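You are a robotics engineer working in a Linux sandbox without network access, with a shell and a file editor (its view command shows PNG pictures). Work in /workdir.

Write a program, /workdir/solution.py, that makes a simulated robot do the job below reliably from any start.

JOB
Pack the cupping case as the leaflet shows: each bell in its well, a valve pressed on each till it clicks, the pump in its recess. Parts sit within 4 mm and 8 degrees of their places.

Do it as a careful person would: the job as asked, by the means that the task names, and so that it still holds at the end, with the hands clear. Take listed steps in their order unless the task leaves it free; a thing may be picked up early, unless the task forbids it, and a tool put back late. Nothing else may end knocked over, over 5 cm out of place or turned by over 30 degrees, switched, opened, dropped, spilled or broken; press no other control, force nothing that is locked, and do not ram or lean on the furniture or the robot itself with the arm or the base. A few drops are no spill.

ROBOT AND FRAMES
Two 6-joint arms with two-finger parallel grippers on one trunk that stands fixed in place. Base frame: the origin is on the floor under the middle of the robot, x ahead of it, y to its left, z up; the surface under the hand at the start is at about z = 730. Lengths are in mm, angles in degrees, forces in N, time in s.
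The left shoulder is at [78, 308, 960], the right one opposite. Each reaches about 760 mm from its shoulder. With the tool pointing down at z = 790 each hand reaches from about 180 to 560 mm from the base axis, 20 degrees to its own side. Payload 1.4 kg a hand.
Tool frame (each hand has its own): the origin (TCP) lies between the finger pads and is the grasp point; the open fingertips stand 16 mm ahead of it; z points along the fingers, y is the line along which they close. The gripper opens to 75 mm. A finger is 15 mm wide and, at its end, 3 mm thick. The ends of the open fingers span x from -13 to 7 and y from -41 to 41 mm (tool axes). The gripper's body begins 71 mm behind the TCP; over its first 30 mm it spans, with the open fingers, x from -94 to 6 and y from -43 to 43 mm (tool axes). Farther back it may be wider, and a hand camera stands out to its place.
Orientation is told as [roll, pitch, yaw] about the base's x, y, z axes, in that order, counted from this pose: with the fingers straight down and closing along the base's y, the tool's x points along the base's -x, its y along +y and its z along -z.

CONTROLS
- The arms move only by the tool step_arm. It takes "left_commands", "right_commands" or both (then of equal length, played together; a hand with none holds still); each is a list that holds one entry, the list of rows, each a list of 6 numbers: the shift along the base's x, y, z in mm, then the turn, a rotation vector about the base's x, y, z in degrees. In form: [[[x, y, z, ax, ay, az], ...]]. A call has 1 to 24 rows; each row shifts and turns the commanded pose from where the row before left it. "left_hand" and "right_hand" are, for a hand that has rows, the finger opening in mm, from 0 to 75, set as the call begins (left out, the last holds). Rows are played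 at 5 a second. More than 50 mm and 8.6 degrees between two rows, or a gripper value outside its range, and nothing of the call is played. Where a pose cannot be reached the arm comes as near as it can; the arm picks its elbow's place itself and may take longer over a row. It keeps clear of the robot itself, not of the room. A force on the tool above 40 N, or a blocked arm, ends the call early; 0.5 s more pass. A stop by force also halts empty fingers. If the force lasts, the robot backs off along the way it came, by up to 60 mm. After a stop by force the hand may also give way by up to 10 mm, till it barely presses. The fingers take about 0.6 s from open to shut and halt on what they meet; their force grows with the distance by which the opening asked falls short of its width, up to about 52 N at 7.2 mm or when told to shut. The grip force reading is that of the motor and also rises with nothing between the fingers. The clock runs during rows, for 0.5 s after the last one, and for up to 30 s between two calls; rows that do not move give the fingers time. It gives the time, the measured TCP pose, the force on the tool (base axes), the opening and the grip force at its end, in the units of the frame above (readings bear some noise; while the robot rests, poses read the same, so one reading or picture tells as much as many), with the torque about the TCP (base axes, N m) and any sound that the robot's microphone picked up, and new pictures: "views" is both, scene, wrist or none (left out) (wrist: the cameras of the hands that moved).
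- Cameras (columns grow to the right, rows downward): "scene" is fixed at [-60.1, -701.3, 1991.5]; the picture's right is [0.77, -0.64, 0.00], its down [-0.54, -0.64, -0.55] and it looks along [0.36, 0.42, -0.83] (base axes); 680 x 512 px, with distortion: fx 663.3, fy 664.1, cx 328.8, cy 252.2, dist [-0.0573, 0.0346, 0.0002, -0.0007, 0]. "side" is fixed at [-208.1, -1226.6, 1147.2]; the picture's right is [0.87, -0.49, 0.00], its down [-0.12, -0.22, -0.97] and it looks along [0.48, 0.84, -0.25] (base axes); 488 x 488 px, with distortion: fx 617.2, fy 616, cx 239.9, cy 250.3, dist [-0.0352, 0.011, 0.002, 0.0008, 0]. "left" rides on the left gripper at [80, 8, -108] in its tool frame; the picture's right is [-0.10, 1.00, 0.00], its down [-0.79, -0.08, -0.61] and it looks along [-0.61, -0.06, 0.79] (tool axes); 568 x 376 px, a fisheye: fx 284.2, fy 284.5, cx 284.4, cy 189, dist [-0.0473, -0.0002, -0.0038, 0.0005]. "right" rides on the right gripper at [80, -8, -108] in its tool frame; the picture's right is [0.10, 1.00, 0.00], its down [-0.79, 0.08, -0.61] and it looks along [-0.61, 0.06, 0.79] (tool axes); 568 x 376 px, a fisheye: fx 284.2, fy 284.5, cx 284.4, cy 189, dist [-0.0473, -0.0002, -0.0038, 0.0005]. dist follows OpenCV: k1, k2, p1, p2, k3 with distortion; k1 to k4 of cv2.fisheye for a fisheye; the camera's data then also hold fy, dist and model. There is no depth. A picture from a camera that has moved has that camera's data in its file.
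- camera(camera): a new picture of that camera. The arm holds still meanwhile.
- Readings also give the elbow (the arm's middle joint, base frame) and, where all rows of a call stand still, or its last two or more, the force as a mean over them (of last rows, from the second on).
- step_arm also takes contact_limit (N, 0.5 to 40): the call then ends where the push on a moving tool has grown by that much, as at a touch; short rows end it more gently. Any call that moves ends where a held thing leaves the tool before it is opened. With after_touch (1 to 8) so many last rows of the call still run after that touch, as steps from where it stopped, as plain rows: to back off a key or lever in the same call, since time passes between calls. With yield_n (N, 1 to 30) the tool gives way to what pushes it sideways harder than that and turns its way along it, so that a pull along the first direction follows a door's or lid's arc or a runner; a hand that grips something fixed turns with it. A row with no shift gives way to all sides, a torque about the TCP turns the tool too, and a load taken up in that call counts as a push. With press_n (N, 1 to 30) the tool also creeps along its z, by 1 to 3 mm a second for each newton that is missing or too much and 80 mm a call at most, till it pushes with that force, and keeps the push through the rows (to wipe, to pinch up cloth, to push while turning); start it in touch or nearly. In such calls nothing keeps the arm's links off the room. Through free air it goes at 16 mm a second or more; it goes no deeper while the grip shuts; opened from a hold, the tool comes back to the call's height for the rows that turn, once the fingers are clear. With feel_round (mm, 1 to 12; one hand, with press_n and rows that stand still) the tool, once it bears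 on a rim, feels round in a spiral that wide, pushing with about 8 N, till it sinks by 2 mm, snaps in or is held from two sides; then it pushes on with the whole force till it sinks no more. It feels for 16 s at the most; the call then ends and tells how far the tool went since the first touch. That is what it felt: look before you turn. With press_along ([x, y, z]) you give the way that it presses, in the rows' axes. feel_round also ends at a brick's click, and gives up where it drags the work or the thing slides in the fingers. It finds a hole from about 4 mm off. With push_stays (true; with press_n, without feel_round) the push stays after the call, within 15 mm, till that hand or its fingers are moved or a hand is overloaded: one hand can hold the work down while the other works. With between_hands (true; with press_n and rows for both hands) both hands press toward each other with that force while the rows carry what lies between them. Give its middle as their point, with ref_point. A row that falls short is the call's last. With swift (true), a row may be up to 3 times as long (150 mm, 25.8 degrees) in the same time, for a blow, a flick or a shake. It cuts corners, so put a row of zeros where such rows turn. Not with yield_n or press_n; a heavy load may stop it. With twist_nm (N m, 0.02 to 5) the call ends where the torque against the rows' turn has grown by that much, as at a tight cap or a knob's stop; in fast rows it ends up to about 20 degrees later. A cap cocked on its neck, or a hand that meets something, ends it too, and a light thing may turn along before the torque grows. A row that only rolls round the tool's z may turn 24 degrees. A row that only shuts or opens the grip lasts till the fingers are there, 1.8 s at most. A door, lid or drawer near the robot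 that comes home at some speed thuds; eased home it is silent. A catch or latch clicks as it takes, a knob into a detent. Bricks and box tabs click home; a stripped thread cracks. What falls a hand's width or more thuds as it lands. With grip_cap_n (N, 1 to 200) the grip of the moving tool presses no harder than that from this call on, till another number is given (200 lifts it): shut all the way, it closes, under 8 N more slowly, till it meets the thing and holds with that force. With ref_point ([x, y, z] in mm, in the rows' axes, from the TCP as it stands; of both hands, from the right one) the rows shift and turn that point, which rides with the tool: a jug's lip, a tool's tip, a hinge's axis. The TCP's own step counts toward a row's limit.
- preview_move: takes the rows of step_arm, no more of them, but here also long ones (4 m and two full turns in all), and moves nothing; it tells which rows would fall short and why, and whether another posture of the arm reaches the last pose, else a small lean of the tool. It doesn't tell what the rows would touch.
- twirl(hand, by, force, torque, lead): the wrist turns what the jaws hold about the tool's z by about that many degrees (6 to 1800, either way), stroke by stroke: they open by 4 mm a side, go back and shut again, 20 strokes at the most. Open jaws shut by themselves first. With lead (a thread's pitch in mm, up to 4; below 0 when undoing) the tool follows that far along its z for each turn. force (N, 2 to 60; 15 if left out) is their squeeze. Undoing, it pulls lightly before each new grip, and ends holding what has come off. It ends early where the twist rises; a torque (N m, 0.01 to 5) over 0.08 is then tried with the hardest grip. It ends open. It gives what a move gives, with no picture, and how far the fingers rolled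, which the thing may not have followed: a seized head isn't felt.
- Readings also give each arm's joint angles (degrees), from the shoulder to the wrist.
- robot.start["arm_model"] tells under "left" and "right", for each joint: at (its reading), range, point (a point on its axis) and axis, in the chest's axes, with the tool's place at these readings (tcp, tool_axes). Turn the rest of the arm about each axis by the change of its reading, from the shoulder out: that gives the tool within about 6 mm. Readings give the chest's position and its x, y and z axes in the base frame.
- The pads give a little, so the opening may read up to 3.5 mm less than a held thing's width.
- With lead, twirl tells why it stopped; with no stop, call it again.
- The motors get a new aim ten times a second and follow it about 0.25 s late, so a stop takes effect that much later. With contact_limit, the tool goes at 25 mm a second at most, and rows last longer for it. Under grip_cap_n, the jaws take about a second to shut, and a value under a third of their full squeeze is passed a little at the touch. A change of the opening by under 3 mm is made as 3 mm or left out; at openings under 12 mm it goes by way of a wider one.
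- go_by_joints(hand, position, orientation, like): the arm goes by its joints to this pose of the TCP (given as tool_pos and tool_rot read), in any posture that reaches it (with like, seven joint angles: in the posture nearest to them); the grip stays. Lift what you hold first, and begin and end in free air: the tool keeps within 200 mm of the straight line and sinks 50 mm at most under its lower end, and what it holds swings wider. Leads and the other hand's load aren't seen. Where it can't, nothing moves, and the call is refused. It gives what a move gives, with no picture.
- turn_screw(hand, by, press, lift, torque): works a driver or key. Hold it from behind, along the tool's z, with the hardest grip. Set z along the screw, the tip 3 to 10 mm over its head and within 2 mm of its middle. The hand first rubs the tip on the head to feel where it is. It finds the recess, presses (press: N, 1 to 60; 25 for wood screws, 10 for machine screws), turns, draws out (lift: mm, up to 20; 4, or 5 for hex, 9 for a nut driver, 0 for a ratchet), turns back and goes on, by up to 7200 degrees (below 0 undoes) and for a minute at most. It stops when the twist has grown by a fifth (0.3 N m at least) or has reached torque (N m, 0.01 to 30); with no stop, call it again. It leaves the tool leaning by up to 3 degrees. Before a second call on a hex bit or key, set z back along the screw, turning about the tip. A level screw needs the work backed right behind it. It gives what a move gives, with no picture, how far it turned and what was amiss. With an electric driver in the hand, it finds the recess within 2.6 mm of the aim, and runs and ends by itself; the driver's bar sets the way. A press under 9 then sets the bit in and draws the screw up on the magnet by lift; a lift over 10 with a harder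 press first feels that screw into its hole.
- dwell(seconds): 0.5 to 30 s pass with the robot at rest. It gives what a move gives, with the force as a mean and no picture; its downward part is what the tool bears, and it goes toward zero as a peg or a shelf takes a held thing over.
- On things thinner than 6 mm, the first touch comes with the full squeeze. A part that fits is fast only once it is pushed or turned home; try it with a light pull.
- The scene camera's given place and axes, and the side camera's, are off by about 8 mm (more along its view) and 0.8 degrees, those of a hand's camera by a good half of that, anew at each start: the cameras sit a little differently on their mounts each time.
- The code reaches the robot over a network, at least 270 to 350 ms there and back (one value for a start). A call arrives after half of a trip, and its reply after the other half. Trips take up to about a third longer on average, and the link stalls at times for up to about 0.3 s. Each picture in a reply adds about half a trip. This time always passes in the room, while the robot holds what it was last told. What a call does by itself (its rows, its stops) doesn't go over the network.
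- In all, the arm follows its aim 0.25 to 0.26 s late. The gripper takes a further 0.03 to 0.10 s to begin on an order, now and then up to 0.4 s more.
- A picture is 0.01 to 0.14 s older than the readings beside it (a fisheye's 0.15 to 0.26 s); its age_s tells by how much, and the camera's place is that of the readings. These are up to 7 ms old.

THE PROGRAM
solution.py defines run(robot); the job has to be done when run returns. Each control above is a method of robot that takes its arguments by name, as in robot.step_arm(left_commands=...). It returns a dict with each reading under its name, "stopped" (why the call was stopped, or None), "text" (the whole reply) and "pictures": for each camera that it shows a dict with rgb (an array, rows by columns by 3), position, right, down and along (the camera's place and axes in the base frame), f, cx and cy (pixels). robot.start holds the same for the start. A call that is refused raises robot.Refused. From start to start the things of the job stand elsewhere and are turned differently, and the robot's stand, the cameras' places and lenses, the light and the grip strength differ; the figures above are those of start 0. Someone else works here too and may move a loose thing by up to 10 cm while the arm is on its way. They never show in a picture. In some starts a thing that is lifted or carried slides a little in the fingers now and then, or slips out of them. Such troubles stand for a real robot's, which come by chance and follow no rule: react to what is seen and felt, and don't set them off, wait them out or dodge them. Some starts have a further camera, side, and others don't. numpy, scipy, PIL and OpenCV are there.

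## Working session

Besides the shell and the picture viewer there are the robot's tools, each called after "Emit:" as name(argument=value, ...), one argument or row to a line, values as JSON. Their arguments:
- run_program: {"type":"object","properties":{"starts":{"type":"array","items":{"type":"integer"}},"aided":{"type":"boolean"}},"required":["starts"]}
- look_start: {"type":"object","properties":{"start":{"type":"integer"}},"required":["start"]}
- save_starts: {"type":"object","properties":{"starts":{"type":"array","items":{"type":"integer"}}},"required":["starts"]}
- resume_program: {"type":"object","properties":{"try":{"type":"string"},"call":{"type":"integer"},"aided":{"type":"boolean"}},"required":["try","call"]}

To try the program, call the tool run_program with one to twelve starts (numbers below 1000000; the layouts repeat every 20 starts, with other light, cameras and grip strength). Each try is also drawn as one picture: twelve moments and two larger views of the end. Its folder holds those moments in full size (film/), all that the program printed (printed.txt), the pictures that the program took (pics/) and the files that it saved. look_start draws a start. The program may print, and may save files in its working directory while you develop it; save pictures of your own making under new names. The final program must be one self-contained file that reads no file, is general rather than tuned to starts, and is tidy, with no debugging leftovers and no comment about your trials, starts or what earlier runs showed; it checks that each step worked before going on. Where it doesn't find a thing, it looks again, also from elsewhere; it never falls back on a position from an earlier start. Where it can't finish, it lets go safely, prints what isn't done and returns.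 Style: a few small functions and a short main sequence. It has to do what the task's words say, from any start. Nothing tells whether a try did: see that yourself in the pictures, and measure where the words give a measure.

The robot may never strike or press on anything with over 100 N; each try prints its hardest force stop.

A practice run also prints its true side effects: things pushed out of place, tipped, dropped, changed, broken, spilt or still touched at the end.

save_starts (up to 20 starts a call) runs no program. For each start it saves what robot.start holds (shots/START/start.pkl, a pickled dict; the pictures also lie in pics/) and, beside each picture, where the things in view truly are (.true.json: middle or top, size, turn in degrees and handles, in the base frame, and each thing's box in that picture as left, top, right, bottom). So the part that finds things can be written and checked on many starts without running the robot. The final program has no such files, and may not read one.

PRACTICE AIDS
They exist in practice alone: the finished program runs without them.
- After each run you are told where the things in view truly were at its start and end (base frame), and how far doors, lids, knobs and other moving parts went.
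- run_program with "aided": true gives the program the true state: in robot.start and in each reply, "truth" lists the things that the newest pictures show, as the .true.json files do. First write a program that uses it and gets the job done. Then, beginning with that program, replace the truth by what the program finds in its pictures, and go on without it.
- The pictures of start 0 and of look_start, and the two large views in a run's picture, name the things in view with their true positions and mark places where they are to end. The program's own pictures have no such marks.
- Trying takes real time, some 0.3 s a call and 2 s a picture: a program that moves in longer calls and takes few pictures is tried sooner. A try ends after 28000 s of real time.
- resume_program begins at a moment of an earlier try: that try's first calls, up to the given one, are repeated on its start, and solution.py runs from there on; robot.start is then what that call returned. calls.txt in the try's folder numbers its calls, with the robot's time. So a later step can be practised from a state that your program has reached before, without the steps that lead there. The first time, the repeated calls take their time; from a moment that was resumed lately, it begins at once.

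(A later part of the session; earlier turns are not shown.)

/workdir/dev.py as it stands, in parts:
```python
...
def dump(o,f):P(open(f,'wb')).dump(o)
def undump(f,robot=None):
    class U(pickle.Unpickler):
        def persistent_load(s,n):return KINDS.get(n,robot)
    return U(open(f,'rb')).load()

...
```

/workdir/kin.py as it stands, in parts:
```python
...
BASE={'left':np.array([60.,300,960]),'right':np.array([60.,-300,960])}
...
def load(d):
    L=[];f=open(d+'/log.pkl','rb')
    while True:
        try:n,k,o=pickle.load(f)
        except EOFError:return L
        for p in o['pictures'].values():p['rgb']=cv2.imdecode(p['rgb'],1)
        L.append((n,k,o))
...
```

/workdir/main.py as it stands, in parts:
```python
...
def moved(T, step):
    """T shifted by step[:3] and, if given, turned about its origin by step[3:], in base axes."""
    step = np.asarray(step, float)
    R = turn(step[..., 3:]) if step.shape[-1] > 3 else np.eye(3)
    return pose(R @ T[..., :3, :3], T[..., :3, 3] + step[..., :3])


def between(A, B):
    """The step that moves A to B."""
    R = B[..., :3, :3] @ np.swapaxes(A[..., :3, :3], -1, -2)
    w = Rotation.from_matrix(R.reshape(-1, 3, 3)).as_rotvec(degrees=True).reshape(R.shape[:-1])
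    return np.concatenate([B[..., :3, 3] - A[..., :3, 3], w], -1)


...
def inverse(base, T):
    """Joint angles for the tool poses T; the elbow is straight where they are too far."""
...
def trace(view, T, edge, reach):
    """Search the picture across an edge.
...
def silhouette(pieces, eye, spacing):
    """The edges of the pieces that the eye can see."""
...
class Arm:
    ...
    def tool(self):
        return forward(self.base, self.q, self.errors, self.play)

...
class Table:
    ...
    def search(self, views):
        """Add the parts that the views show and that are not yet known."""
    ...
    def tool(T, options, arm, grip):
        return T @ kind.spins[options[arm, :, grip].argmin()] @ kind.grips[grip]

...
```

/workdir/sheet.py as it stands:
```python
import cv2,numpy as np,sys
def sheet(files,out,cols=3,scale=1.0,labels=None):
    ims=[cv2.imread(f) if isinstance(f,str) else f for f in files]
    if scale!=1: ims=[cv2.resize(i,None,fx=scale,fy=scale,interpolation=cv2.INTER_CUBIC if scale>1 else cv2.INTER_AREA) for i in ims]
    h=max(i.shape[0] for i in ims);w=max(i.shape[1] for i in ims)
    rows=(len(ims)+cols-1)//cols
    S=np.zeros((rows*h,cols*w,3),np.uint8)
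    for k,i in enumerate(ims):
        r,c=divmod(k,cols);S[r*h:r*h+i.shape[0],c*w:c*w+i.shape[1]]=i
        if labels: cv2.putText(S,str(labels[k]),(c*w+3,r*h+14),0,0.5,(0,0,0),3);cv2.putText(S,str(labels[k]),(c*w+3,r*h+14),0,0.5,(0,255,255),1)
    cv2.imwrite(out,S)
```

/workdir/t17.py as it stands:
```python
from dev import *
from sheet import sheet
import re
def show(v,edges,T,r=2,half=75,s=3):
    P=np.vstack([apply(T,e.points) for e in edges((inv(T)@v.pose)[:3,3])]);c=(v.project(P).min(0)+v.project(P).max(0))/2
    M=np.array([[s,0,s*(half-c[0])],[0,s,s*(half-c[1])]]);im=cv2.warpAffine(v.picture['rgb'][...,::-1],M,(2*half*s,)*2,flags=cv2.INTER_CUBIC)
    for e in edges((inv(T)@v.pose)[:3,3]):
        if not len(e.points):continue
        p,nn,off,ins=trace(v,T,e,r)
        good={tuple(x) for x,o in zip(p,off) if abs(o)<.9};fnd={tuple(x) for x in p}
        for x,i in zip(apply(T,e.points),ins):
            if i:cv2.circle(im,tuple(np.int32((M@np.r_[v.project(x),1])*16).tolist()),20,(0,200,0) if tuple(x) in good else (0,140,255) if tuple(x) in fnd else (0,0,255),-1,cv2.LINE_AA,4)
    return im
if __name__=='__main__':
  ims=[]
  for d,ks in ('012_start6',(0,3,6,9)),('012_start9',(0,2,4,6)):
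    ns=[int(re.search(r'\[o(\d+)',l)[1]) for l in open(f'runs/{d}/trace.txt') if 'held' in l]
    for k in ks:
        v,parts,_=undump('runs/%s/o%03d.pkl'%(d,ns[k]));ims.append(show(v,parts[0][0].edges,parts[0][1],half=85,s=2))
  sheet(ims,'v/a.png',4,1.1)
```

Emit:
run_program(
  starts=[0,1,2,3,4,5],
  aided=true,
)

```text
start 0: the program ran to its end; ended at 1240 s after 781 calls; force stops 0; side effects: none; picture: runs/015_start0/film.png
truly, at the start (base frame, mm): cupping case middle [480.0, -100.0, 744.0], turned -90.0 degrees; medium cupping bell middle [480.0, 218.0, 766.0], turned -10.0 degrees; large cupping bell middle [345.0, 154.0, 766.0], turned 147.0 degrees; large cupping bell middle [550.0, 291.0, 766.0], turned 0.0 degrees; large cupping bell middle [450.0, 119.0, 766.0], turned 0.0 degrees; small cupping bell middle [548.0, 93.0, 766.0], turned -124.0 degrees; small cupping bell middle [432.0, 278.0, 766.0], turned -17.0 degrees; medium cupping bell middle [550.0, 205.0, 766.0], turned 0.0 degrees; medium cupping bell middle [412.0, 378.0, 762.0], turned -72.0 degrees; hand pump middle [376.0, -398.0, 750.0], turned 92.0 degrees; cup valve middle [551.0, -341.0, 742.0], turned -69.0 degrees; cup valve middle [442.0, -334.0, 742.0], turned -146.0 degrees; cup valve middle [521.0, -427.0, 742.0], turned -167.0 degrees; cup valve middle [562.0, -521.0, 743.0], turned 145.0 degrees; cup valve middle [311.0, -124.0, 738.0], turned 160.0 degrees; cup valve middle [512.0, -346.0, 743.0], turned -178.0 degrees
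truly, at the end (base frame, mm): cupping case middle [480.0, -100.0, 744.0], turned -90.0 degrees; medium cupping bell middle [483.0, -136.0, 767.0], turned -44.0 degrees; large cupping bell middle [552.0, -65.0, 767.0], turned 108.0 degrees; large cupping bell middle [551.0, -206.0, 767.0], turned -47.0 degrees; large cupping bell middle [553.0, -136.0, 767.0], turned -15.0 degrees; small cupping bell middle [483.0, -66.0, 767.0], turned -143.0 degrees; small cupping bell middle [481.0, 6.0, 767.0], turned -45.0 degrees; medium cupping bell middle [552.0, 6.0, 767.0], turned -21.0 degrees; medium cupping bell middle [481.0, -206.0, 767.0], turned 178.0 degrees; hand pump middle [410.0, -100.0, 758.0], turned -90.0 degrees; cup valve middle [551.0, -206.0, 801.0], turned 74.0 degrees; cup valve middle [483.0, -136.0, 801.0], turned 72.0 degrees; cup valve middle [552.0, 6.0, 801.0], turned 130.0 degrees; cup valve middle [483.0, -66.0, 801.0], turned 37.0 degrees; cup valve middle [481.0, -206.0, 801.0], turned -158.0 degrees; cup valve middle [552.0, -65.0, 801.0], turned -149.0 degrees
a large bell is not in its place; looking again
the case is packed

start 1: the program ran to its end; ended at 2478 s after 1433 calls; force stops 0; side effects: none; picture: runs/015_start1/film.png
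truly, at the start (base frame, mm): cupping case middle [484.0, -109.0, 744.0], turned -90.0 degrees; medium cupping bell middle [344.0, 145.0, 766.0], turned 90.0 degrees; large cupping bell middle [453.0, 379.0, 762.0], turned -90.0 degrees; large cupping bell middle [550.0, 291.0, 766.0], turned 0.0 degrees; large cupping bell middle [450.0, 119.0, 766.0], turned 0.0 degrees; small cupping bell middle [532.0, 106.0, 766.0], turned -92.0 degrees; small cupping bell middle [310.0, 207.0, 766.0], turned 131.0 degrees; medium cupping bell middle [586.0, 211.0, 766.0], turned 174.0 degrees; medium cupping bell middle [369.0, 282.0, 766.0], turned 85.0 degrees; hand pump middle [365.0, -406.0, 750.0], turned 86.0 degrees; cup valve middle [528.0, -374.0, 742.0], turned 96.0 degrees; cup valve middle [543.0, -341.0, 742.0], turned -173.0 degrees; cup valve middle [547.0, -456.0, 742.0], turned 148.0 degrees; cup valve middle [568.0, -286.0, 743.0], turned 178.0 degrees; cup valve middle [426.0, -362.0, 743.0], turned -95.0 degrees; cup valve middle [318.0, -146.0, 738.0], turned -162.0 degrees
truly, at the end (base frame, mm): cupping case middle [485.0, -110.0, 744.0], turned -90.0 degrees; medium cupping bell middle [344.0, 145.0, 766.0], turned 90.0 degrees; large cupping bell middle [488.0, 380.0, 762.0], turned -108.0 degrees; large cupping bell middle [559.0, -146.0, 767.0], turned -34.0 degrees; large cupping bell middle [558.0, -74.0, 767.0], turned -18.0 degrees; small cupping bell middle [532.0, 106.0, 766.0], turned -92.0 degrees; small cupping bell middle [310.0, 207.0, 766.0], turned 131.0 degrees; medium cupping bell middle [587.0, 213.0, 766.0], turned 171.0 degrees; medium cupping bell middle [369.0, 282.0, 766.0], turned 85.0 degrees; hand pump middle [365.0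, -406.0, 750.0], turned 86.0 degrees; cup valve middle [528.0, -374.0, 742.0], turned 96.0 degrees; cup valve middle [543.0, -341.0, 742.0], turned -173.0 degrees; cup valve middle [547.0, -456.0, 742.0], turned 148.0 degrees; cup valve middle [568.0, -286.0, 743.0], turned 178.0 degrees; cup valve middle [426.0, -362.0, 743.0], turned -95.0 degrees; cup valve middle [318.0, -146.0, 738.0], turned -162.0 degrees
a large bell is not in its place; looking again
a large bell did not go into its place; looking again
a large bell did not go into its place; looking again
a large bell did not go into its place; looking again
a large bell did not go into its place; looking again
a large bell did not go into its place; looking again
a large bell did not go into its place; looking again
a large bell did not go into its place; looking again
a large bell did not go into its place; looking again
a large bell did not go into its place; looking again
a large bell did not go into its place; looking again
a large bell did not go into its place; looking again
not packed: large bell, large bell, medium bell, medium bell, medium bell, small bell, small bell, valve, valve, valve, valve, valve, valve, valve, valve, pump

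start 2: the program ran to its end; ended at 2265 s after 1420 calls; force stops 0; side effects: none; picture: runs/015_start2/film.png
truly, at the start (base frame, mm): cupping case middle [518.0, -46.0, 744.0], turned 95.0 degrees; medium cupping bell middle [434.0, 289.0, 766.0], turned 43.0 degrees; large cupping bell middle [331.0, 154.0, 766.0], turned 178.0 degrees; large cupping bell middle [550.0, 341.0, 766.0], turned 0.0 degrees; large cupping bell middle [410.0, 171.0, 766.0], turned 87.0 degrees; small cupping bell middle [538.0, 157.0, 766.0], turned 167.0 degrees; small cupping bell middle [313.0, 355.0, 766.0], turned 118.0 degrees; medium cupping bell middle [550.0, 255.0, 766.0], turned 0.0 degrees; medium cupping bell middle [474.0, 432.0, 762.0], turned 31.0 degrees; hand pump middle [365.0, -356.0, 750.0], turned 86.0 degrees; cup valve middle [345.0, -95.0, 738.0], turned 110.0 degrees; cup valve middle [553.0, -270.0, 742.0], turned 91.0 degrees; cup valve middle [528.0, -400.0, 742.0], turned 170.0 degrees; cup valve middle [541.0, -468.0, 742.0], turned -23.0 degrees; cup valve middle [306.0, -306.0, 742.0], turned 92.0 degrees; cup valve middle [430.0, -256.0, 742.0], turned -138.0 degrees
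truly, at the end (base frame, mm): cupping case middle [518.0, -46.0, 744.0], turned 95.0 degrees; medium cupping bell middle [455.0, -158.0, 767.0], turned -8.0 degrees; large cupping bell middle [448.0, -87.0, 767.0], turned 146.0 degrees; large cupping bell middle [442.0, -16.0, 767.0], turned -45.0 degrees; large cupping bell middle [437.0, 54.0, 767.0], turned 54.0 degrees; small cupping bell middle [524.0, -151.0, 767.0], turned 158.0 degrees; small cupping bell middle [518.0, -82.0, 767.0], turned 45.0 degrees; medium cupping bell middle [513.0, -12.0, 767.0], turned -34.0 degrees; medium cupping bell middle [508.0, 60.0, 767.0], turned 65.0 degrees; hand pump middle [365.0, -356.0, 750.0], turned 86.0 degrees; cup valve middle [448.0, -87.0, 801.0], turned -147.0 degrees; cup valve middle [524.0, -151.0, 801.0], turned -178.0 degrees; cup valve middle [455.0, -158.0, 801.0], turned 92.0 degrees; cup valve middle [518.0, -82.0, 801.0], turned -176.0 degrees; cup valve middle [508.0, 60.0, 801.0], turned -86.0 degrees; cup valve middle [437.0, 54.0, 801.0], turned 131.0 degrees
a medium bell is not in its place; looking again
a medium bell did not go into its place; looking again
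a small bell is not in its place; looking again
no pump is within reach; looking again
no pump is within reach; looking again
no pump is within reach; looking again
no pump is within reach; looking again
no pump is within reach; looking again
no pump is within reach; looking again
no pump is within reach; looking again
no pump is within reach; looking again
no pump is within reach; looking again
not packed: pump

start 3: the program ran to its end; ended at 1433 s after 734 calls; force stops 7, the hardest at 48 N; side effects: none; picture: runs/015_start3/film.png
truly, at the start (base frame, mm): cupping case middle [530.0, 50.0, 744.0], turned -90.0 degrees; medium cupping bell middle [373.0, 360.0, 766.0], turned -177.0 degrees; large cupping bell middle [400.0, 269.0, 766.0], turned 0.0 degrees; large cupping bell middle [624.0, 438.0, 766.0], turned 42.0 degrees; large cupping bell middle [500.0, 325.0, 766.0], turned -136.0 degrees; small cupping bell middle [576.0, 294.0, 766.0], turned 111.0 degrees; small cupping bell middle [462.0, 536.0, 762.0], turned 141.0 degrees; medium cupping bell middle [600.0, 355.0, 766.0], turned 0.0 degrees; medium cupping bell middle [389.0, 454.0, 766.0], turned 0.0 degrees; hand pump middle [417.0, -258.0, 750.0], turned 87.0 degrees; cup valve middle [591.0, -143.0, 742.0], turned -92.0 degrees; cup valve middle [479.0, -194.0, 742.0], turned 45.0 degrees; cup valve middle [586.0, -307.0, 742.0], turned 140.0 degrees; cup valve middle [613.0, -345.0, 745.0], turned 1.0 degrees; cup valve middle [355.0, -209.0, 742.0], turned 143.0 degrees; cup valve middle [568.0, -189.0, 742.0], turned -57.0 degrees
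truly, at the end (base frame, mm): cupping case middle [531.0, 49.0, 744.0], turned -90.0 degrees; medium cupping bell middle [373.0, 360.0, 766.0], turned -177.0 degrees; large cupping bell middle [603.0, 83.0, 767.0], turned -17.0 degrees; large cupping bell middle [605.0, 13.0, 767.0], turned -34.0 degrees; large cupping bell middle [558.0, 40.0, 786.0], turned -176.0 degrees; small cupping bell middle [576.0, 294.0, 766.0], turned 111.0 degrees; small cupping bell middle [462.0, 536.0, 762.0], turned 141.0 degrees; medium cupping bell middle [600.0, 355.0, 766.0], turned 0.0 degrees; medium cupping bell middle [389.0, 454.0, 766.0], turned 0.0 degrees; hand pump middle [417.0, -258.0, 750.0], turned 87.0 degrees; cup valve middle [591.0, -143.0, 742.0], turned -92.0 degrees; cup valve middle [479.0, -194.0, 742.0], turned 45.0 degrees; cup valve middle [586.0, -307.0, 742.0], turned 140.0 degrees; cup valve middle [613.0, -345.0, 745.0], turned 1.0 degrees; cup valve middle [355.0, -209.0, 742.0], turned 143.0 degrees; cup valve middle [568.0, -189.0, 742.0], turned -57.0 degrees
a large bell is not in its place; looking again
a large bell is not in its place; looking again
no large bell was found; looking again
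no large bell was found; looking again
no large bell was found; looking again
no large bell was found; looking again
no large bell was found; looking again
no large bell was found; looking again
no large bell was found; looking again
no large bell was found; looking again
no large bell was found; looking again
no large bell was found; looking again
not packed: large bell, large bell, medium bell, medium bell, medium bell, small bell, small bell, valve, valve, valve, valve, valve, valve, valve, valve, pump

start 4: the program ran to its end; ended at 2338 s after 1338 calls; force stops 0; side effects: none; picture: runs/015_start4/film.png
truly, at the start (base frame, mm): cupping case middle [488.0, -102.0, 744.0], turned -90.0 degrees; medium cupping bell middle [358.0, 303.0, 766.0], turned -92.0 degrees; large cupping bell middle [342.0, 218.0, 766.0], turned -13.0 degrees; large cupping bell middle [550.0, 291.0, 766.0], turned 0.0 degrees; large cupping bell middle [450.0, 119.0, 766.0], turned 0.0 degrees; small cupping bell middle [534.0, 123.0, 766.0], turned -177.0 degrees; small cupping bell middle [332.0, 386.0, 762.0], turned -137.0 degrees; medium cupping bell middle [530.0, 204.0, 766.0], turned -53.0 degrees; medium cupping bell middle [418.0, 303.0, 766.0], turned -176.0 degrees; hand pump middle [365.0, -406.0, 750.0], turned 86.0 degrees; cup valve middle [531.0, -303.0, 742.0], turned 91.0 degrees; cup valve middle [462.0, -390.0, 742.0], turned 176.0 degrees; cup valve middle [525.0, -440.0, 742.0], turned 169.0 degrees; cup valve middle [560.0, -495.0, 745.0], turned 0.0 degrees; cup valve middle [401.0, -290.0, 742.0], turned -91.0 degrees; cup valve middle [284.0, -222.0, 738.0], turned -179.0 degrees
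truly, at the end (base frame, mm): cupping case middle [455.0, -100.0, 744.0], turned -94.0 degrees; medium cupping bell middle [358.0, 303.0, 766.0], turned -92.0 degrees; large cupping bell middle [513.0, -139.0, 774.0], turned -71.0 degrees; large cupping bell middle [314.0, -157.0, 769.0], turned -78.0 degrees; large cupping bell middle [530.0, -70.0, 767.0], turned -24.0 degrees; small cupping bell middle [534.0, 123.0, 766.0], turned -177.0 degrees; small cupping bell middle [332.0, 386.0, 762.0], turned -137.0 degrees; medium cupping bell middle [530.0, 204.0, 766.0], turned -53.0 degrees; medium cupping bell middle [418.0, 303.0, 766.0], turned -177.0 degrees; hand pump middle [365.0, -406.0, 750.0], turned 86.0 degrees; cup valve middle [531.0, -303.0, 742.0], turned 91.0 degrees; cup valve middle [462.0, -390.0, 742.0], turned 176.0 degrees; cup valve middle [525.0, -440.0, 742.0], turned 169.0 degrees; cup valve middle [560.0, -495.0, 745.0], turned 0.0 degrees; cup valve middle [401.0, -290.0, 742.0], turned -91.0 degrees; cup valve middle [284.0, -222.0, 738.0], turned -179.0 degrees
a large bell is not in its place; looking again
a large bell did not go into its place; looking again
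a large bell did not go into its place; looking again
a large bell did not go into its place; looking again
a large bell did not go into its place; looking again
a large bell did not go into its place; looking again
a large bell did not go into its place; looking again
a large bell did not go into its place; looking again
a large bell did not go into its place; looking again
the case is not where it was; looking again
no large bell was found; looking again
no large bell was found; looking again
not packed: large bell, large bell, medium bell, medium bell, medium bell, small bell, small bell, valve, valve, valve, valve, valve, valve, valve, valve, pump

start 5: the program ran to its end; ended at 2215 s after 1374 calls; force stops 0; side effects: none; picture: runs/015_start5/film.png
truly, at the start (base frame, mm): cupping case middle [486.0, -1.0, 744.0], turned -91.0 degrees; medium cupping bell middle [324.0, 481.0, 762.0], turned -106.0 degrees; large cupping bell middle [509.0, 201.0, 766.0], turned -75.0 degrees; large cupping bell middle [566.0, 387.0, 766.0], turned 0.0 degrees; large cupping bell middle [336.0, 369.0, 766.0], turned -169.0 degrees; small cupping bell middle [580.0, 186.0, 766.0], turned -155.0 degrees; small cupping bell middle [487.0, 478.0, 762.0], turned 164.0 degrees; medium cupping bell middle [575.0, 286.0, 766.0], turned 95.0 degrees; medium cupping bell middle [490.0, 388.0, 766.0], turned -165.0 degrees; hand pump middle [356.0, -280.0, 750.0], turned 109.0 degrees; cup valve middle [453.0, -251.0, 742.0], turned 32.0 degrees; cup valve middle [560.0, -275.0, 745.0], turned 0.0 degrees; cup valve middle [560.0, -335.0, 745.0], turned 0.0 degrees; cup valve middle [560.0, -395.0, 745.0], turned 0.0 degrees; cup valve middle [530.0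, -218.0, 742.0], turned -176.0 degrees; cup valve middle [511.0, -277.0, 742.0], turned 48.0 degrees
truly, at the end (base frame, mm): cupping case middle [488.0, -2.0, 744.0], turned -91.0 degrees; medium cupping bell middle [324.0, 481.0, 762.0], turned -106.0 degrees; large cupping bell middle [494.0, 295.0, 766.0], turned -72.0 degrees; large cupping bell middle [561.0, -40.0, 767.0], turned -57.0 degrees; large cupping bell middle [562.0, 31.0, 767.0], turned 138.0 degrees; small cupping bell middle [580.0, 186.0, 766.0], turned -155.0 degrees; small cupping bell middle [487.0, 478.0, 762.0], turned 164.0 degrees; medium cupping bell middle [576.0, 286.0, 766.0], turned 95.0 degrees; medium cupping bell middle [491.0, 388.0, 766.0], turned -165.0 degrees; hand pump middle [356.0, -280.0, 750.0], turned 109.0 degrees; cup valve middle [453.0, -251.0, 742.0], turned 32.0 degrees; cup valve middle [560.0, -275.0, 745.0], turned 0.0 degrees; cup valve middle [560.0, -335.0, 745.0], turned 0.0 degrees; cup valve middle [560.0, -395.0, 745.0], turned 0.0 degrees; cup valve middle [530.0, -218.0, 742.0], turned -176.0 degrees; cup valve middle [511.0, -277.0, 742.0], turned 48.0 degrees
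a large bell is not in its place; looking again
a large bell is not where it was; looking again
a large bell did not go into its place; looking again
a large bell did not go into its place; looking again
a large bell did not go into its place; looking again
a large bell did not go into its place; looking again
a large bell did not go into its place; looking again
a large bell did not go into its place; looking again
a large bell did not go into its place; looking again
a large bell did not go into its place; looking again
a large bell did not go into its place; looking again
a large bell did not go into its place; looking again
not packed: large bell, large bell, medium bell, medium bell, medium bell, small bell, small bell, valve, valve, valve, valve, valve, valve, valve, valve, pump
```

```bash
cd /workdir; grep -v -e low -e ' case' runs/015_start1/trace.txt | cut -c1-170 | head -48
```

```text
#54 map [ 484.  -104.1] 0 [0, 0, 0, 0, 0] 
#54 SNAP 
#56 pick large bell right 3 True [444.9 124.3 764.5] 168 0.81 [-0.8 -1.   1.4 -2.9] [o001]
#62   shut 51.8 [ 0.1  0.6 -1.5  0.3 -0.4 -0.1] F[0.3, 0.3, 0.7] 
#65   held 110 0.59 [-1.  -0.5  0.1] slid 114 0.62 [-0.7 -0.6  0.7] F[-0.2, 0.3, -1.1] 
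#73   entered (0, 0) 0.77 
#78   packed 22 0.55 [-0.2  0.4  0.1] [o005]
#78 SNAP 
#81 pick large bell left 8 True [540.2 298.6 763.9] 131 0.67 [-4.1 -0.9  1.   2.9] [o006]
#87   shut 51.5 [ 0.1 -0.3 -0.6  0.2 -0.3 -0.6] F[-1.2, 0.4, 3.5] 
#90   held 82 0.43 [ 0.2 -0.7  0.5] slid 100 0.53 [ 1.6 -1.8  3. ] F[-3.6, 3.7, 0.1] 
#97   entered (0, 0) -1.27 
#102   packed 14 0.35 [0.6 0.3 0. ] [o010]
#104 MISHAP a large bell is not in its place 
#156 map [ 484.  -104.3] 1 [1, 0, 0, 0, 0] 
#156 SNAP 
#158 pick large bell left 10 True [440.2 383.8 760.9] 145 0.76 [-2.3  0.5  1.4  0.4] [o011]
#164   shut 52.4 [ 0.6  0.1 -0.8  0.4 -0.1  0. ] F[1.5, 0.3, 1.6] 
#167   held 81 0.43 [-0.2 -0.7  0.2] slid 103 0.52 [ 0.6 -1.6  1.5] F[-2.6, 2.1, -1.6] 
#171   BLOCKED (0, 0) 53.27 
#173   held 74 0.39 [ 0.3 -0.9  0.3] slid 101 0.53 [ 0.9 -0.4  2.4] F[-0.6, -0.8, -0.7] 
#176   BLOCKED (0, 0) 52.74 
#178   held 82 0.43 [-0.2  0.6  0.2] slid 98 0.51 [0.6 0.  1.9] F[-0.6, 0.8, 0.3] 
#181   BLOCKED (-1.2, 0) 52.15 
#183   held 76 0.4 [0.1 0.1 0.3] slid 100 0.53 [ 1.  -0.5  2.4] F[-0.7, 1.1, -0.4] 
#186   BLOCKED (1.2, 0) 52.13 
#188   held 78 0.41 [ 0.1 -0.3  0.1] slid 98 0.51 [ 0.6 -0.5  1.4] F[-0.9, 1.4, -0.5] 
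#191   BLOCKED (0, 1.2) 52.39 
#193   held 88 0.45 [ 0.  -0.3  0.1] slid 104 0.53 [ 0.2 -0.4  0.7] F[-1.3, 0.0, -0.8] 
#197   BLOCKED (0, -1.2) 52.89 
#199   held 95 0.48 [ 0.3 -0.8  0.1] slid 97 0.51 [ 0.6 -1.1  0.8] F[-0.6, 0.2, -1.2] 
#202   BLOCKED (-2.4, 0) 52.42 
#204   held 86 0.44 [-0.3  1.1  0.1] slid 104 0.54 [0.  0.7 1. ] F[-1.1, 1.2, -0.3] 
#207   BLOCKED (2.4, 0) 52.29 
#220 MISHAP a large bell did not go into its place 
#271 map [ 484.2 -104.1] 1 [1, 0, 0, 0, 0] 
#271 SNAP 
#273 pick large bell left 10 True [442.7 383.5 761.2] 151 0.79 [-2.5 -0.6  1.3  2.6] [o028]
#279   shut 51.5 [-0.5 -0.1 -0.9  0.1  0.   0.1] F[-0.1, -0.3, 0.4] 
#282   held 91 0.47 [-1.1  0.2  0.1] slid 107 0.54 [-0.6  0.3  1.5] F[-4.0, 3.0, -1.4] 
#286   BLOCKED (0, 0) 53.72 
#288   held 87 0.45 [-0.1 -0.3  0.3] slid 109 0.56 [ 0.8 -1.   1.9] F[-1.0, -0.1, -0.2] 
#291   BLOCKED (0, 0) 52.03 
#293   held 94 0.48 [ 0.1 -0.4  0.1] slid 110 0.56 [ 0.3 -0.5  0.7] F[1.5, -0.8, -1.1] 
#297   BLOCKED (-1.2, 0) 52.19 
#299   held 85 0.44 [-0.1  0.4  0.1] slid 102 0.51 [0.3 0.3 1.3] F[-0.4, 1.3, -0.5] 
#303   BLOCKED (1.2, 0) 52.19 
#305   held 79 0.41 [0.  0.1 0.2] slid 105 0.54 [ 0.7 -0.2  1.8] F[0.0, 0.1, 0.8] 
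```

```bash
cd /workdir && cat > t18.py <<'E'
from t17 import *
ims=[]
for d in sorted(glob.glob('runs/015*')):
    for l in open(d+'/trace.txt'):
        if ' packed ' in l:
            w=l.split()
            if float(w[3])<=.5:
                n=int(re.search(r'\[o(\d+)',l)[1]);v,parts,_=undump('%s/o%03d.pkl'%(d,n));print(d,l.strip())
                ims.append(show(v,lambda eye:silhouette([NIPPLE],eye,1.2),parts[0][1],half=60,s=3))
sheet(ims,'v/a.png',4,1)
E
python3 t18.py; grep -h ' packed ' runs/015_start[02]/trace.txt | awk '{printf "%s/%s ", $3,$4}'
```

```text
runs/015_start0 #101   packed 20 0.5 [ 0.6 -0.6  0.1] [o010]
runs/015_start1 #102   packed 14 0.35 [0.6 0.3 0. ] [o010]
runs/015_start2 #179   packed 20 0.5 [0.1 0.6 0.1] [o027]
runs/015_start2 #415   packed 18 0.45 [-0.1  0.8 -0.2] [o060]
runs/015_start3 #104   packed 16 0.4 [ 0.5 -0.5  0.1] [o010]
runs/015_start3 #181   packed 18 0.45 [ 1.6 -1.6  0.4] [o021]
runs/015_start4 #111   packed 19 0.47 [ 0.3 -0.3  0.2] [o012]
runs/015_start5 #102   packed 20 0.5 [0.5 0.8 0.1] [o010]
25/0.62 20/0.5 40/1.0 23/0.57 30/0.75 31/0.78 27/0.68 27/0.68 38/0.95 64/0.88 37/0.93 62/0.85 39/0.97 58/0.83 31/0.78 55/0.73 40/1.0 70/1.0 40/1.0 68/1.0 29/0.72 69/1.0 32/0.8 30/0.75 30/0.75 30/0.75 66/0.96 119/0.72 40/1.0 36/0.9 38/0.95 27/0.68 20/0.5 30/0.75 18/0.45 26/0.65 40/1.0 68/1.0 40/1.0 68/1.0 40/1.0 37/0.93 69/1.0 40/1.0 68/1.0 35/0.88 72/1.0 31/0.78 34/0.85 66/0.94 30/0.75 39/0.97 70/1.0 30/0.75 70/1.0 
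```

View /workdir/v/a.png

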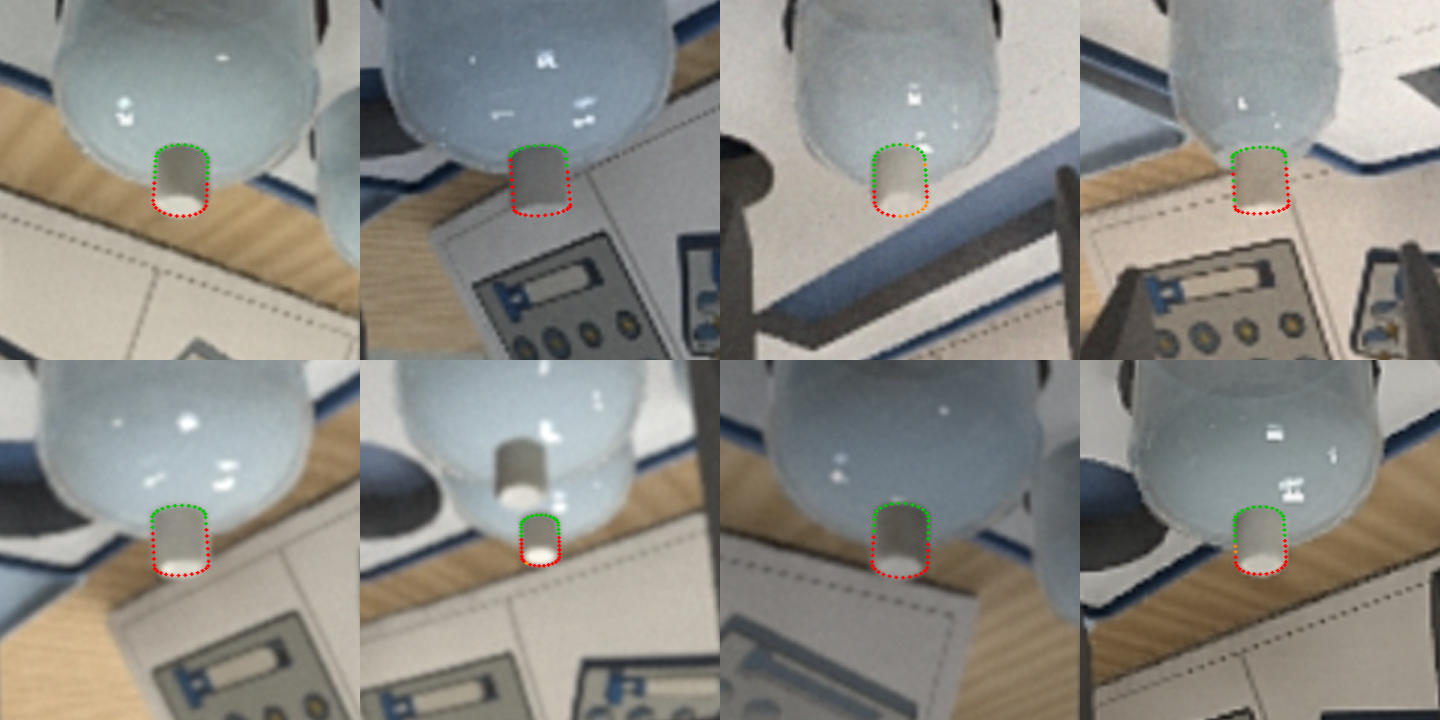

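```bash
cd /workdir && sed -n '/^#156/,/^#184/p' runs/015_start3/trace.txt | cut -c1-230 | head -30; echo; grep -e pick -e BLOCKED -e MISHAP -e map -e down runs/015_start2/trace.txt | cut -c1-150 | head -50
```

```text
#54 map [515.9 -54.1] 0 [0, 0, 0, 0, 0] 
#56 pick large bell right 1 True [331.3 150.1 763.8] 123 0.63 [ 0.4 -0.1  0.8 -4.1] [o001]
#80 pick large bell left 1 True [553.2 334.2 764.3] 125 0.68 [ 0.8 -1.4 -1.7 -0.6] [o006]
#102 pick large bell left 1 True [410.5 165.7 764. ] 113 0.63 [ 0.5 -0.4  0.4  1. ] [o011]
#123 pick medium bell left 5 True [436.7 283.3 764. ] 145 0.78 [ 0.2  0.7 -0.   2.2] [o016]
#146 pick medium bell left 2 True [551.6 247.9 764. ] 139 0.79 [ 0.8 -0.9 -0.7 -0.7] [o021]
#160   BLOCKED (0, 0) 7.42 
#181 MISHAP a medium bell is not in its place 
#232 map [515.8 -54.6] 4 [0, 1, 0, 0, 0] 
#234 pick medium bell left 4 True [477.2 425.2 761.1] 141 0.78 [ 1.7 -0.6  1.2  2.2] [o028]
#246   BLOCKED (0, 0) 48.42 
#251   BLOCKED (0, 0) 52.11 
#256   BLOCKED (-1.2, 0) 52.83 
#261   BLOCKED (1.2, 0) 53.39 
#266   BLOCKED (0, 1.2) 53.2 
#271   BLOCKED (0, -1.2) 53.01 
#277   BLOCKED (-2.4, 0) 52.71 
#282   BLOCKED (2.4, 0) 52.75 
#294 MISHAP a medium bell did not go into its place 
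#345 map [514.7 -54. ] 5 [0, 0, 0, 0, 0] 
#347 pick medium bell left 3 True [477.1 413.8 761.2] 116 0.68 [ 0.1 -0.9  0.3  1.7] [o045]
#361   BLOCKED (0, 0) 8.74 
#378 pick small bell left 7 True [537.6 150.4 763.7] 103 0.64 [-0.5  0.1  1.1  1.8] [o052]
#392   BLOCKED (0, 0) 6.91 
#398   BLOCKED (0, 0) 21.32 
#417 MISHAP a small bell is not in its place 
#468 map [514.7 -54. ] 7 [0, 0, 0, 0, 0] 
#470 pick small bell left 3 True [315.5 351.9 764.5] 102 0.65 [ 0.6 -0.4  1.2 -2.9] [o061]
#485   BLOCKED (0, 0) 7.86 
#492   BLOCKED (0, 0) 15.45 
#497   BLOCKED (-1.2, 0) 20.89 
#507   BLOCKED (1.2, 0) 8.43 
#528 pick valve right 11 False [ 341.9 -102.2  738.4] 63 0.76 [ 0.4  0.9  0.2 -3.7] [o074]
#545   down [0.1 0.2 1. ] 1.12 F[-2.3, -2.3, 6.7] 
#549 pick valve right 0 True [329.8  -0.1 739. ] 62 0.91 [-2.8 -1.7  0.9 -5. ] [o076]
#575 pick valve right 14 False [ 475.6 -370.1  742.4] 71 1.0 [ 0.5 -3.6  0.1 -1.5] [o082]
#589   down [-0.  -0.4  0.9] -0.17 F[0.4, -0.9, 1.0] 
#593 pick valve right 0 True [ 339.4 -147.   739. ] 70 1.0 [ 1.3  3.2  0.4 -2.2] [o084]
#620 pick valve right 15 False [ 426.  -260.1  742.7] 72 0.99 [-0.5  2.9 -0.5  2.9] [o090]
#632   down [ 0.2 -0.3  0.9] 0.84 F[-0.4, 0.9, 1.2] 
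#637 pick valve left 0 True [328.4   3.  739. ] 66 0.96 [-3.5  6.3  0.5 -2. ] [o092]
#654   BLOCKED (0, 0) 5.35 
#676 pick valve right 14 False [ 522.2 -408.1  742.2] 69 0.97 [ 1.6  2.4 -0.5  1.1] [o101]
#689   down [ 0.  -0.4  0.9] -0.62 F[0.0, -0.9, 1.1] 
#693 pick valve right 0 True [ 339.4 -147.   739. ] 65 0.96 [ 1.7  5.1  0.5 -0.3] [o103]
#721 pick valve right 18 False [ 467.2 -432.   742.3] 72 0.97 [-0.1 -2.9 -0.4 -2.6] [o109]
#734   down [-0.1 -0.4  0.9] -0.11 F[-1.5, -1.6, 1.9] 
#738 pick valve right 3 True [ 331.  -156.2  739. ] 65 0.9 [ 1.1  4.2  0.2 -3.1] [o111]
#766 pick valve right 19 False [ 299.2 -314.4  742.3] 70 0.88 [-0.5  1.3  0.5 -1.1] [o117]
#778   down [-0.7  0.7 -0. ] -0.15 F[-2.1, -0.9, 3.9] 
```

```bash
cd /workdir && sed -n '/^#476/,/^#526/p' runs/015_start2/trace.txt | cut -c1-150 | head -0; awk -F'[# ]' '$2>=478 && $2<=520' runs/015_start2/trace.txt | cut -c1-140; awk -F'[# ]' '$2>=160 && $2<=184' runs/015_start3/trace.txt | cut -c1-200
```

```text
#479   held 74 0.54 [0.1 0.  0. ] slid 85 0.62 [-0.1  4.2  5. ] F[-3.5, 1.8, -0.6] 
#479   case (162, 0.99) [ 0.4  0.9  0.1  0.1 -0.   0.2] [o063]
#481       low [-0.8  1.8 14.3] 0 F[2.2, -1.6, 0.7] 
#482       low [-0.7  0.9 14.1] 3.78 F[-1.8, 2.3, -0.3] 
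#483       low [-0.1  0.1  9.4] 3.1 F[-9.0, 8.8, -0.4] 
#484       low [ 1.7 -1.2  7.8] 5.51 F[-1.4, 0.8, 0.5] 
#485       low [ 2.6 -1.4  7.9] 9.52 F[8.7, -6.9, 2.4] 
#485   BLOCKED (0, 0) 7.86 
#487   held 75 0.55 [ 0.3 -0.4  0.1] slid 86 0.61 [0.2 4.  5.9] F[-0.9, -0.3, -0.7] 
#487   case (153, 0.97) [-0.1  0.1  0.   0.1 -0.  -0.1] [o065]
#489       low [-2.1  1.2 18.4] 0 F[3.0, -2.6, 0.3] 
#490       low [-1.6  0.5 17.9] 3.46 F[-4.0, 3.6, -0.5] 
#491       low [ 0.2 -0.3 16.4] 5.95 F[-3.8, 3.6, 0.9] 
#492       low [ 1.9 -2.1 15.4] 9.04 F[1.0, -2.0, 2.2] 
#492   BLOCKED (0, 0) 15.45 
#494   held 77 0.56 [-0.  -0.2 -0. ] slid 81 0.59 [0.3 2.2 4.5] F[-0.5, -1.1, -0.9] 
#494   case (158, 0.97) [ 0.2  0.4  0.3  0.1 -0.   0.1] [o067]
#496       low [-3.2  2.1 16.7] 0 F[5.3, -3.1, -0.4] 
#497       low [ 0.6 -0.6 20.9] 8.15 F[-5.6, 4.4, 0.0] 
#497   BLOCKED (-1.2, 0) 20.89 
#499   held 80 0.58 [ 0.6 -1.4  0. ] slid 87 0.63 [-0.9  4.7  3.6] F[-1.6, 1.2, -1.5] 
#499   case (160, 0.98) [ 0.4  0.1  0.4  0.1 -0.  -0. ] [o069]
#501       low [ 0.3 -0.3 23.3] 0 F[3.0, -3.2, 0.0] 
#502       low [ 0.4 -0.5 20.9] 1.65 F[0.5, -0.4, 0.6] 
#503       low [-0.7  0.6 14.9] 0 F[1.2, -1.1, 1.2] 
#504       low [-0.7  0.4 10.5] 0 F[-9.1, 6.6, 1.9] 
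#505       low [ 1.  -0.8  9.7] 3.18 F[4.8, -3.7, 0.1] 
#506       low [ 3.6 -2.7  9.4] 6.93 F[9.2, -8.0, 0.8] 
#507       low [ 3.3 -2.7  8.4] 9.91 F[4.2, -4.3, 2.0] 
#507   BLOCKED (1.2, 0) 8.43 
#509   held 77 0.56 [-0.3  1.1  0.1] slid 82 0.6 [0.2 1.2 2.4] F[-1.5, 1.1, -1.4] 
#509   case (145, 0.97) [-0.1  0.4  0.2  0.1 -0.   0.1] [o071]
#511       low [ 2.  -2.3 28.6] 2.25 F[0.5, 0.2, 0.2] 
#512       low [-2.3  1.4 16.3] 0 F[7.1, -5.7, 0.2] 
#513       low [ 0.9 -0.9 17.9] 5.63 F[-7.8, 5.4, 0.0] 
#514       low [ 1.5 -1.4 15. ] 6.74 F[-3.2, 3.5, 0.2] 
#515       low [-0.9  0.5  8. ] 3.73 F[5.9, -4.9, 0.8] 
#516       low [-1.   0.8  5.4] 5.11 F[-8.2, 5.9, -0.3] 
#517       low [-1.   0.7 -0.3] 3.45 F[-3.5, 1.6, 0.0] 
#517   entered (0, 1.2) -0.28 
#518       low [-0.1  1.5  1.3] 1.28 F[-2.3, 1.0, 0.5] 
#519       low [-0.2  1.2  1.3] 3.28 F[-3.6, 2.4, 1.3] 
#520       low [-0.1  0.9  1.2] 5.19 F[-6.1, 4.3, 2.6] 
#161       low [ 0.6 -0.1 20.3] 0.34 F[0.6, -0.7, 3.4] 
#162       low [-0.7 -0.7 12. ] 0.03 F[0.8, 1.2, 1.3] 
#163       low [ 0.4 -0.6  3.7] 0 F[-0.3, -0.2, 1.6] 
#164       low [ 0.6 -0.5  0.1] 0.08 F[1.8, 0.2, 2.8] 
#165   shut 51.6 [-0.  -0.3 -0.8  0.  -0.   0.2] F[-3.3, 0.6, 1.0] 
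#168   held 79 0.42 [-2.1  0.  -0.6] slid 113 0.62 [-3.9 -2.  -6.1] F[-12.8, 6.7, -2.0] 
#168   case (145, 0.9) [ 3.7 -0.8  0.3  0.  -0.   0.1] [o013]
#169   BLOCKED (0, 0) 56.73 
#171   held 92 0.51 [-0.  -0.2 -0.1] slid 99 0.57 [-2.2  0.8 -4.1] F[-12.9, 6.8, 0.2] stops so far: 2, the hardest at 40 N
#171   case (163, 0.95) [ 6.7 -3.1  2.   0.1 -0.   0. ] [o015]
#172   BLOCKED (0, 0) 44.95 
#174   held 116 0.64 [-0.3  0.6 -0.1] slid 123 0.68 [-0.8  0.8 -1.2] F[-17.9, 8.6, -2.2] stops so far: 4, the hardest at 40 N
#174   case (211, 0.99) [-0.  -0.   2.3 -0.   0.  -0.1] [o017]
#175   BLOCKED (-1.2, 0) 18.44 
#177   held 75 0.41 [-0.7  1.2 -0.5] slid 100 0.55 [-3.5  2.8 -5.1] F[5.7, -2.5, -0.8] stops so far: 6, the hardest at 48 N
#177   case (257, 0.98) [ 0.9  0.2  2.5 -0.1 -0.   0.3] [o019]
#178   entered (1.2, 0) -1.98 
#181   case (282, 0.94) [ 0.2 -0.7  3.2 -0.1 -0.1 -0.1] [o020]
#181   packed 18 0.45 [ 1.6 -1.6  0.4] [o021]
#183 MISHAP a large bell is not in its place 
```

```bash
cd /workdir && cat > t19.py <<'E'
from dev import *
import re
rows=[]
for d in sorted(glob.glob('runs/015*')):
    f=open(d+'/log.pkl','rb');L=[]
    while True:
        try:n,k,o=pickle.load(f)
        except EOFError:break
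        o.pop('pictures');L.append((n,k,o))
    pickle.dump(L,open(d+'/lite.pkl','wb'))
    low={int(l.split()[0][1:]) for l in open(d+'/trace.txt') if ' low ' in l}
    for h in 'left','right':
        base=kin.BASE[h];C=kin.tool(L[0][2],h);q0=qc0=inverse(base,C);T0=C
        for i,(n,k,o) in enumerate(L[1:],1):
            if h+'_commands' not in k:continue
            C0=C
            for r in k[h+'_commands'][0]:C=moved(C,r)
            T=kin.tool(o,h)
            if o['stopped']:C=T
            q=inverse(base,T);qc=inverse(base,C)
            rows.append(dict(run=d[5:],i=i,h=h,low=i in low,q=q,dq=q-q0,dc=qc-qc0,lag=qc-q,dx=between(T0,T),dxc=between(C0,C),F=np.array(o[h+'_ft_force']),rows=len(k[h+'_commands'][0])))
            q0,qc0,T0=q,qc,T
pickle.dump(rows,open('rows.pkl','wb'))
for r in rows:
    if r['run']=='015_start2' and 488<=r['i']<=517:print(r['i'],r['rows'],r['q'][2].round(),'cmd',r['dc'][1:4],'did',r['dq'][1:4],'lag',r['lag'][:5])
E
python3 t19.py
```

```text
488 1 -47.0 cmd [ 0.77  1.64 -2.78] did [-0.02  1.62 -2.92] lag [ 0.05  0.35 -0.73  0.49 -0.29]
489 1 -44.0 cmd [-0.78  2.46 -1.67] did [-0.34  2.7  -1.56] lag [ 0.05 -0.09 -0.98  0.39 -0.24]
490 1 -44.0 cmd [ 0.88 -0.82 -0.07] did [ 0.21 -0.23 -0.09] lag [ 0.12  0.58 -1.57  0.41 -0.28]
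491 1 -44.0 cmd [ 0.65 -0.36 -0.29] did [ 0.27 -0.02 -0.55] lag [ 0.1   0.96 -1.92  0.67 -0.34]
492 1 -44.0 cmd [ 0.12  0.68 -0.8 ] did [ 0.11  0.2  -0.81] lag [ 0.17  0.97 -1.43  0.67 -0.41]
493 3 -50.0 cmd [-1.25 -6.89  8.14] did [-0.91 -5.48  7.19] lag [ 0.11  0.63 -2.84  1.62 -0.32]
494 1 -50.0 cmd [0. 0. 0.] did [ 0.06 -0.12  0.16] lag [ 0.11  0.57 -2.72  1.46 -0.31]
495 2 -46.0 cmd [ 0.63  4.43 -4.92] did [-0.12  3.62 -4.6 ] lag [ 0.19  1.33 -1.91  1.14 -0.23]
496 1 -43.0 cmd [-1.16  3.19 -2.03] did [-0.04  3.13 -1.68] lag [ 0.18  0.21 -1.84  0.79 -0.24]
497 1 -44.0 cmd [ 1.31 -1.66  0.35] did [ 0.09 -0.86 -0.13] lag [ 0.17  1.43 -2.64  1.27 -0.29]
498 3 -53.0 cmd [-0.77 -7.83  8.59] did [ 0.29 -8.75  8.76] lag [ 0.31  0.37 -1.72  1.11 -0.28]
499 1 -53.0 cmd [0. 0. 0.] did [ 0.07 -0.13  0.06] lag [ 0.19  0.3  -1.59  1.04 -0.27]
500 2 -49.0 cmd [ 2.12  4.24 -5.92] did [ 1.71  3.28 -4.98] lag [ 0.19  0.71 -0.64  0.1  -0.26]
501 1 -48.0 cmd [-0.26  1.42 -1.16] did [-0.18  1.52 -1.34] lag [ 0.15  0.63 -0.74  0.28 -0.15]
502 1 -48.0 cmd [ 0.06  0.8  -0.86] did [ 0.17  0.26 -0.43] lag [ 0.17  0.52 -0.2  -0.15 -0.16]
503 1 -46.0 cmd [ 0.02  0.88 -0.9 ] did [ 0.05  1.21 -1.05] lag [ 0.21  0.5  -0.53  0.01 -0.27]
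504 1 -46.0 cmd [ 0.49 -0.06 -0.43] did [ 0.46  0.07 -0.43] lag [ 0.24  0.53 -0.67  0.01 -0.27]
505 1 -47.0 cmd [ 0.49 -0.06 -0.43] did [ 0.25 -0.21 -0.45] lag [ 0.17  0.77 -0.52  0.02 -0.17]
506 1 -46.0 cmd [-0.14  1.2  -1.06] did [-0.19  0.68 -1.29] lag [ 0.16  0.82  0.01  0.25 -0.26]
507 1 -43.0 cmd [-0.96  2.84 -1.87] did [-1.24  2.87 -2.34] lag [ 0.16  1.09 -0.03  0.72 -0.2 ]
508 3 -47.0 cmd [-2.2  -5.06  7.26] did [-1.19 -3.58  7.37] lag [ 0.17  0.08 -1.51  0.6  -0.2 ]
509 1 -47.0 cmd [0. 0. 0.] did [ 0.02  0.03 -0.05] lag [ 0.16  0.06 -1.54  0.66 -0.19]
510 1 -47.0 cmd [ 1.22 -0.04 -1.9 ] did [ 0.19 -0.15 -1.35] lag [ 0.35  1.09 -1.43  0.11 -0.33]
511 1 -46.0 cmd [-0.2   1.31 -1.11] did [ 0.19  0.22 -0.72] lag [ 0.23  0.7  -0.35 -0.28 -0.24]
512 1 -43.0 cmd [-0.69  2.27 -1.58] did [-0.24  2.98 -1.93] lag [ 0.29  0.25 -1.06  0.07 -0.33]
513 1 -45.0 cmd [ 0.98 -1.01  0.03] did [ 0.47 -1.07  0.  ] lag [ 0.29  0.76 -1.    0.1  -0.41]
514 1 -44.0 cmd [-0.14  1.19 -1.05] did [ 0.22  0.31 -0.63] lag [ 0.3   0.4  -0.12 -0.32 -0.42]
515 1 -42.0 cmd [-0.3   1.52 -1.22] did [-0.24  1.92 -1.39] lag [ 0.28  0.34 -0.52 -0.15 -0.25]
516 1 -42.0 cmd [ 0.55 -0.16 -0.39] did [ 0.2   0.24 -0.35] lag [ 0.24  0.68 -0.91 -0.19 -0.18]
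517 1 -43.0 cmd [ 0.64 -0.34 -0.3 ] did [ 0.86 -0.51 -0.15] lag [ 0.24  0.46 -0.74 -0.35 -0.12]
```

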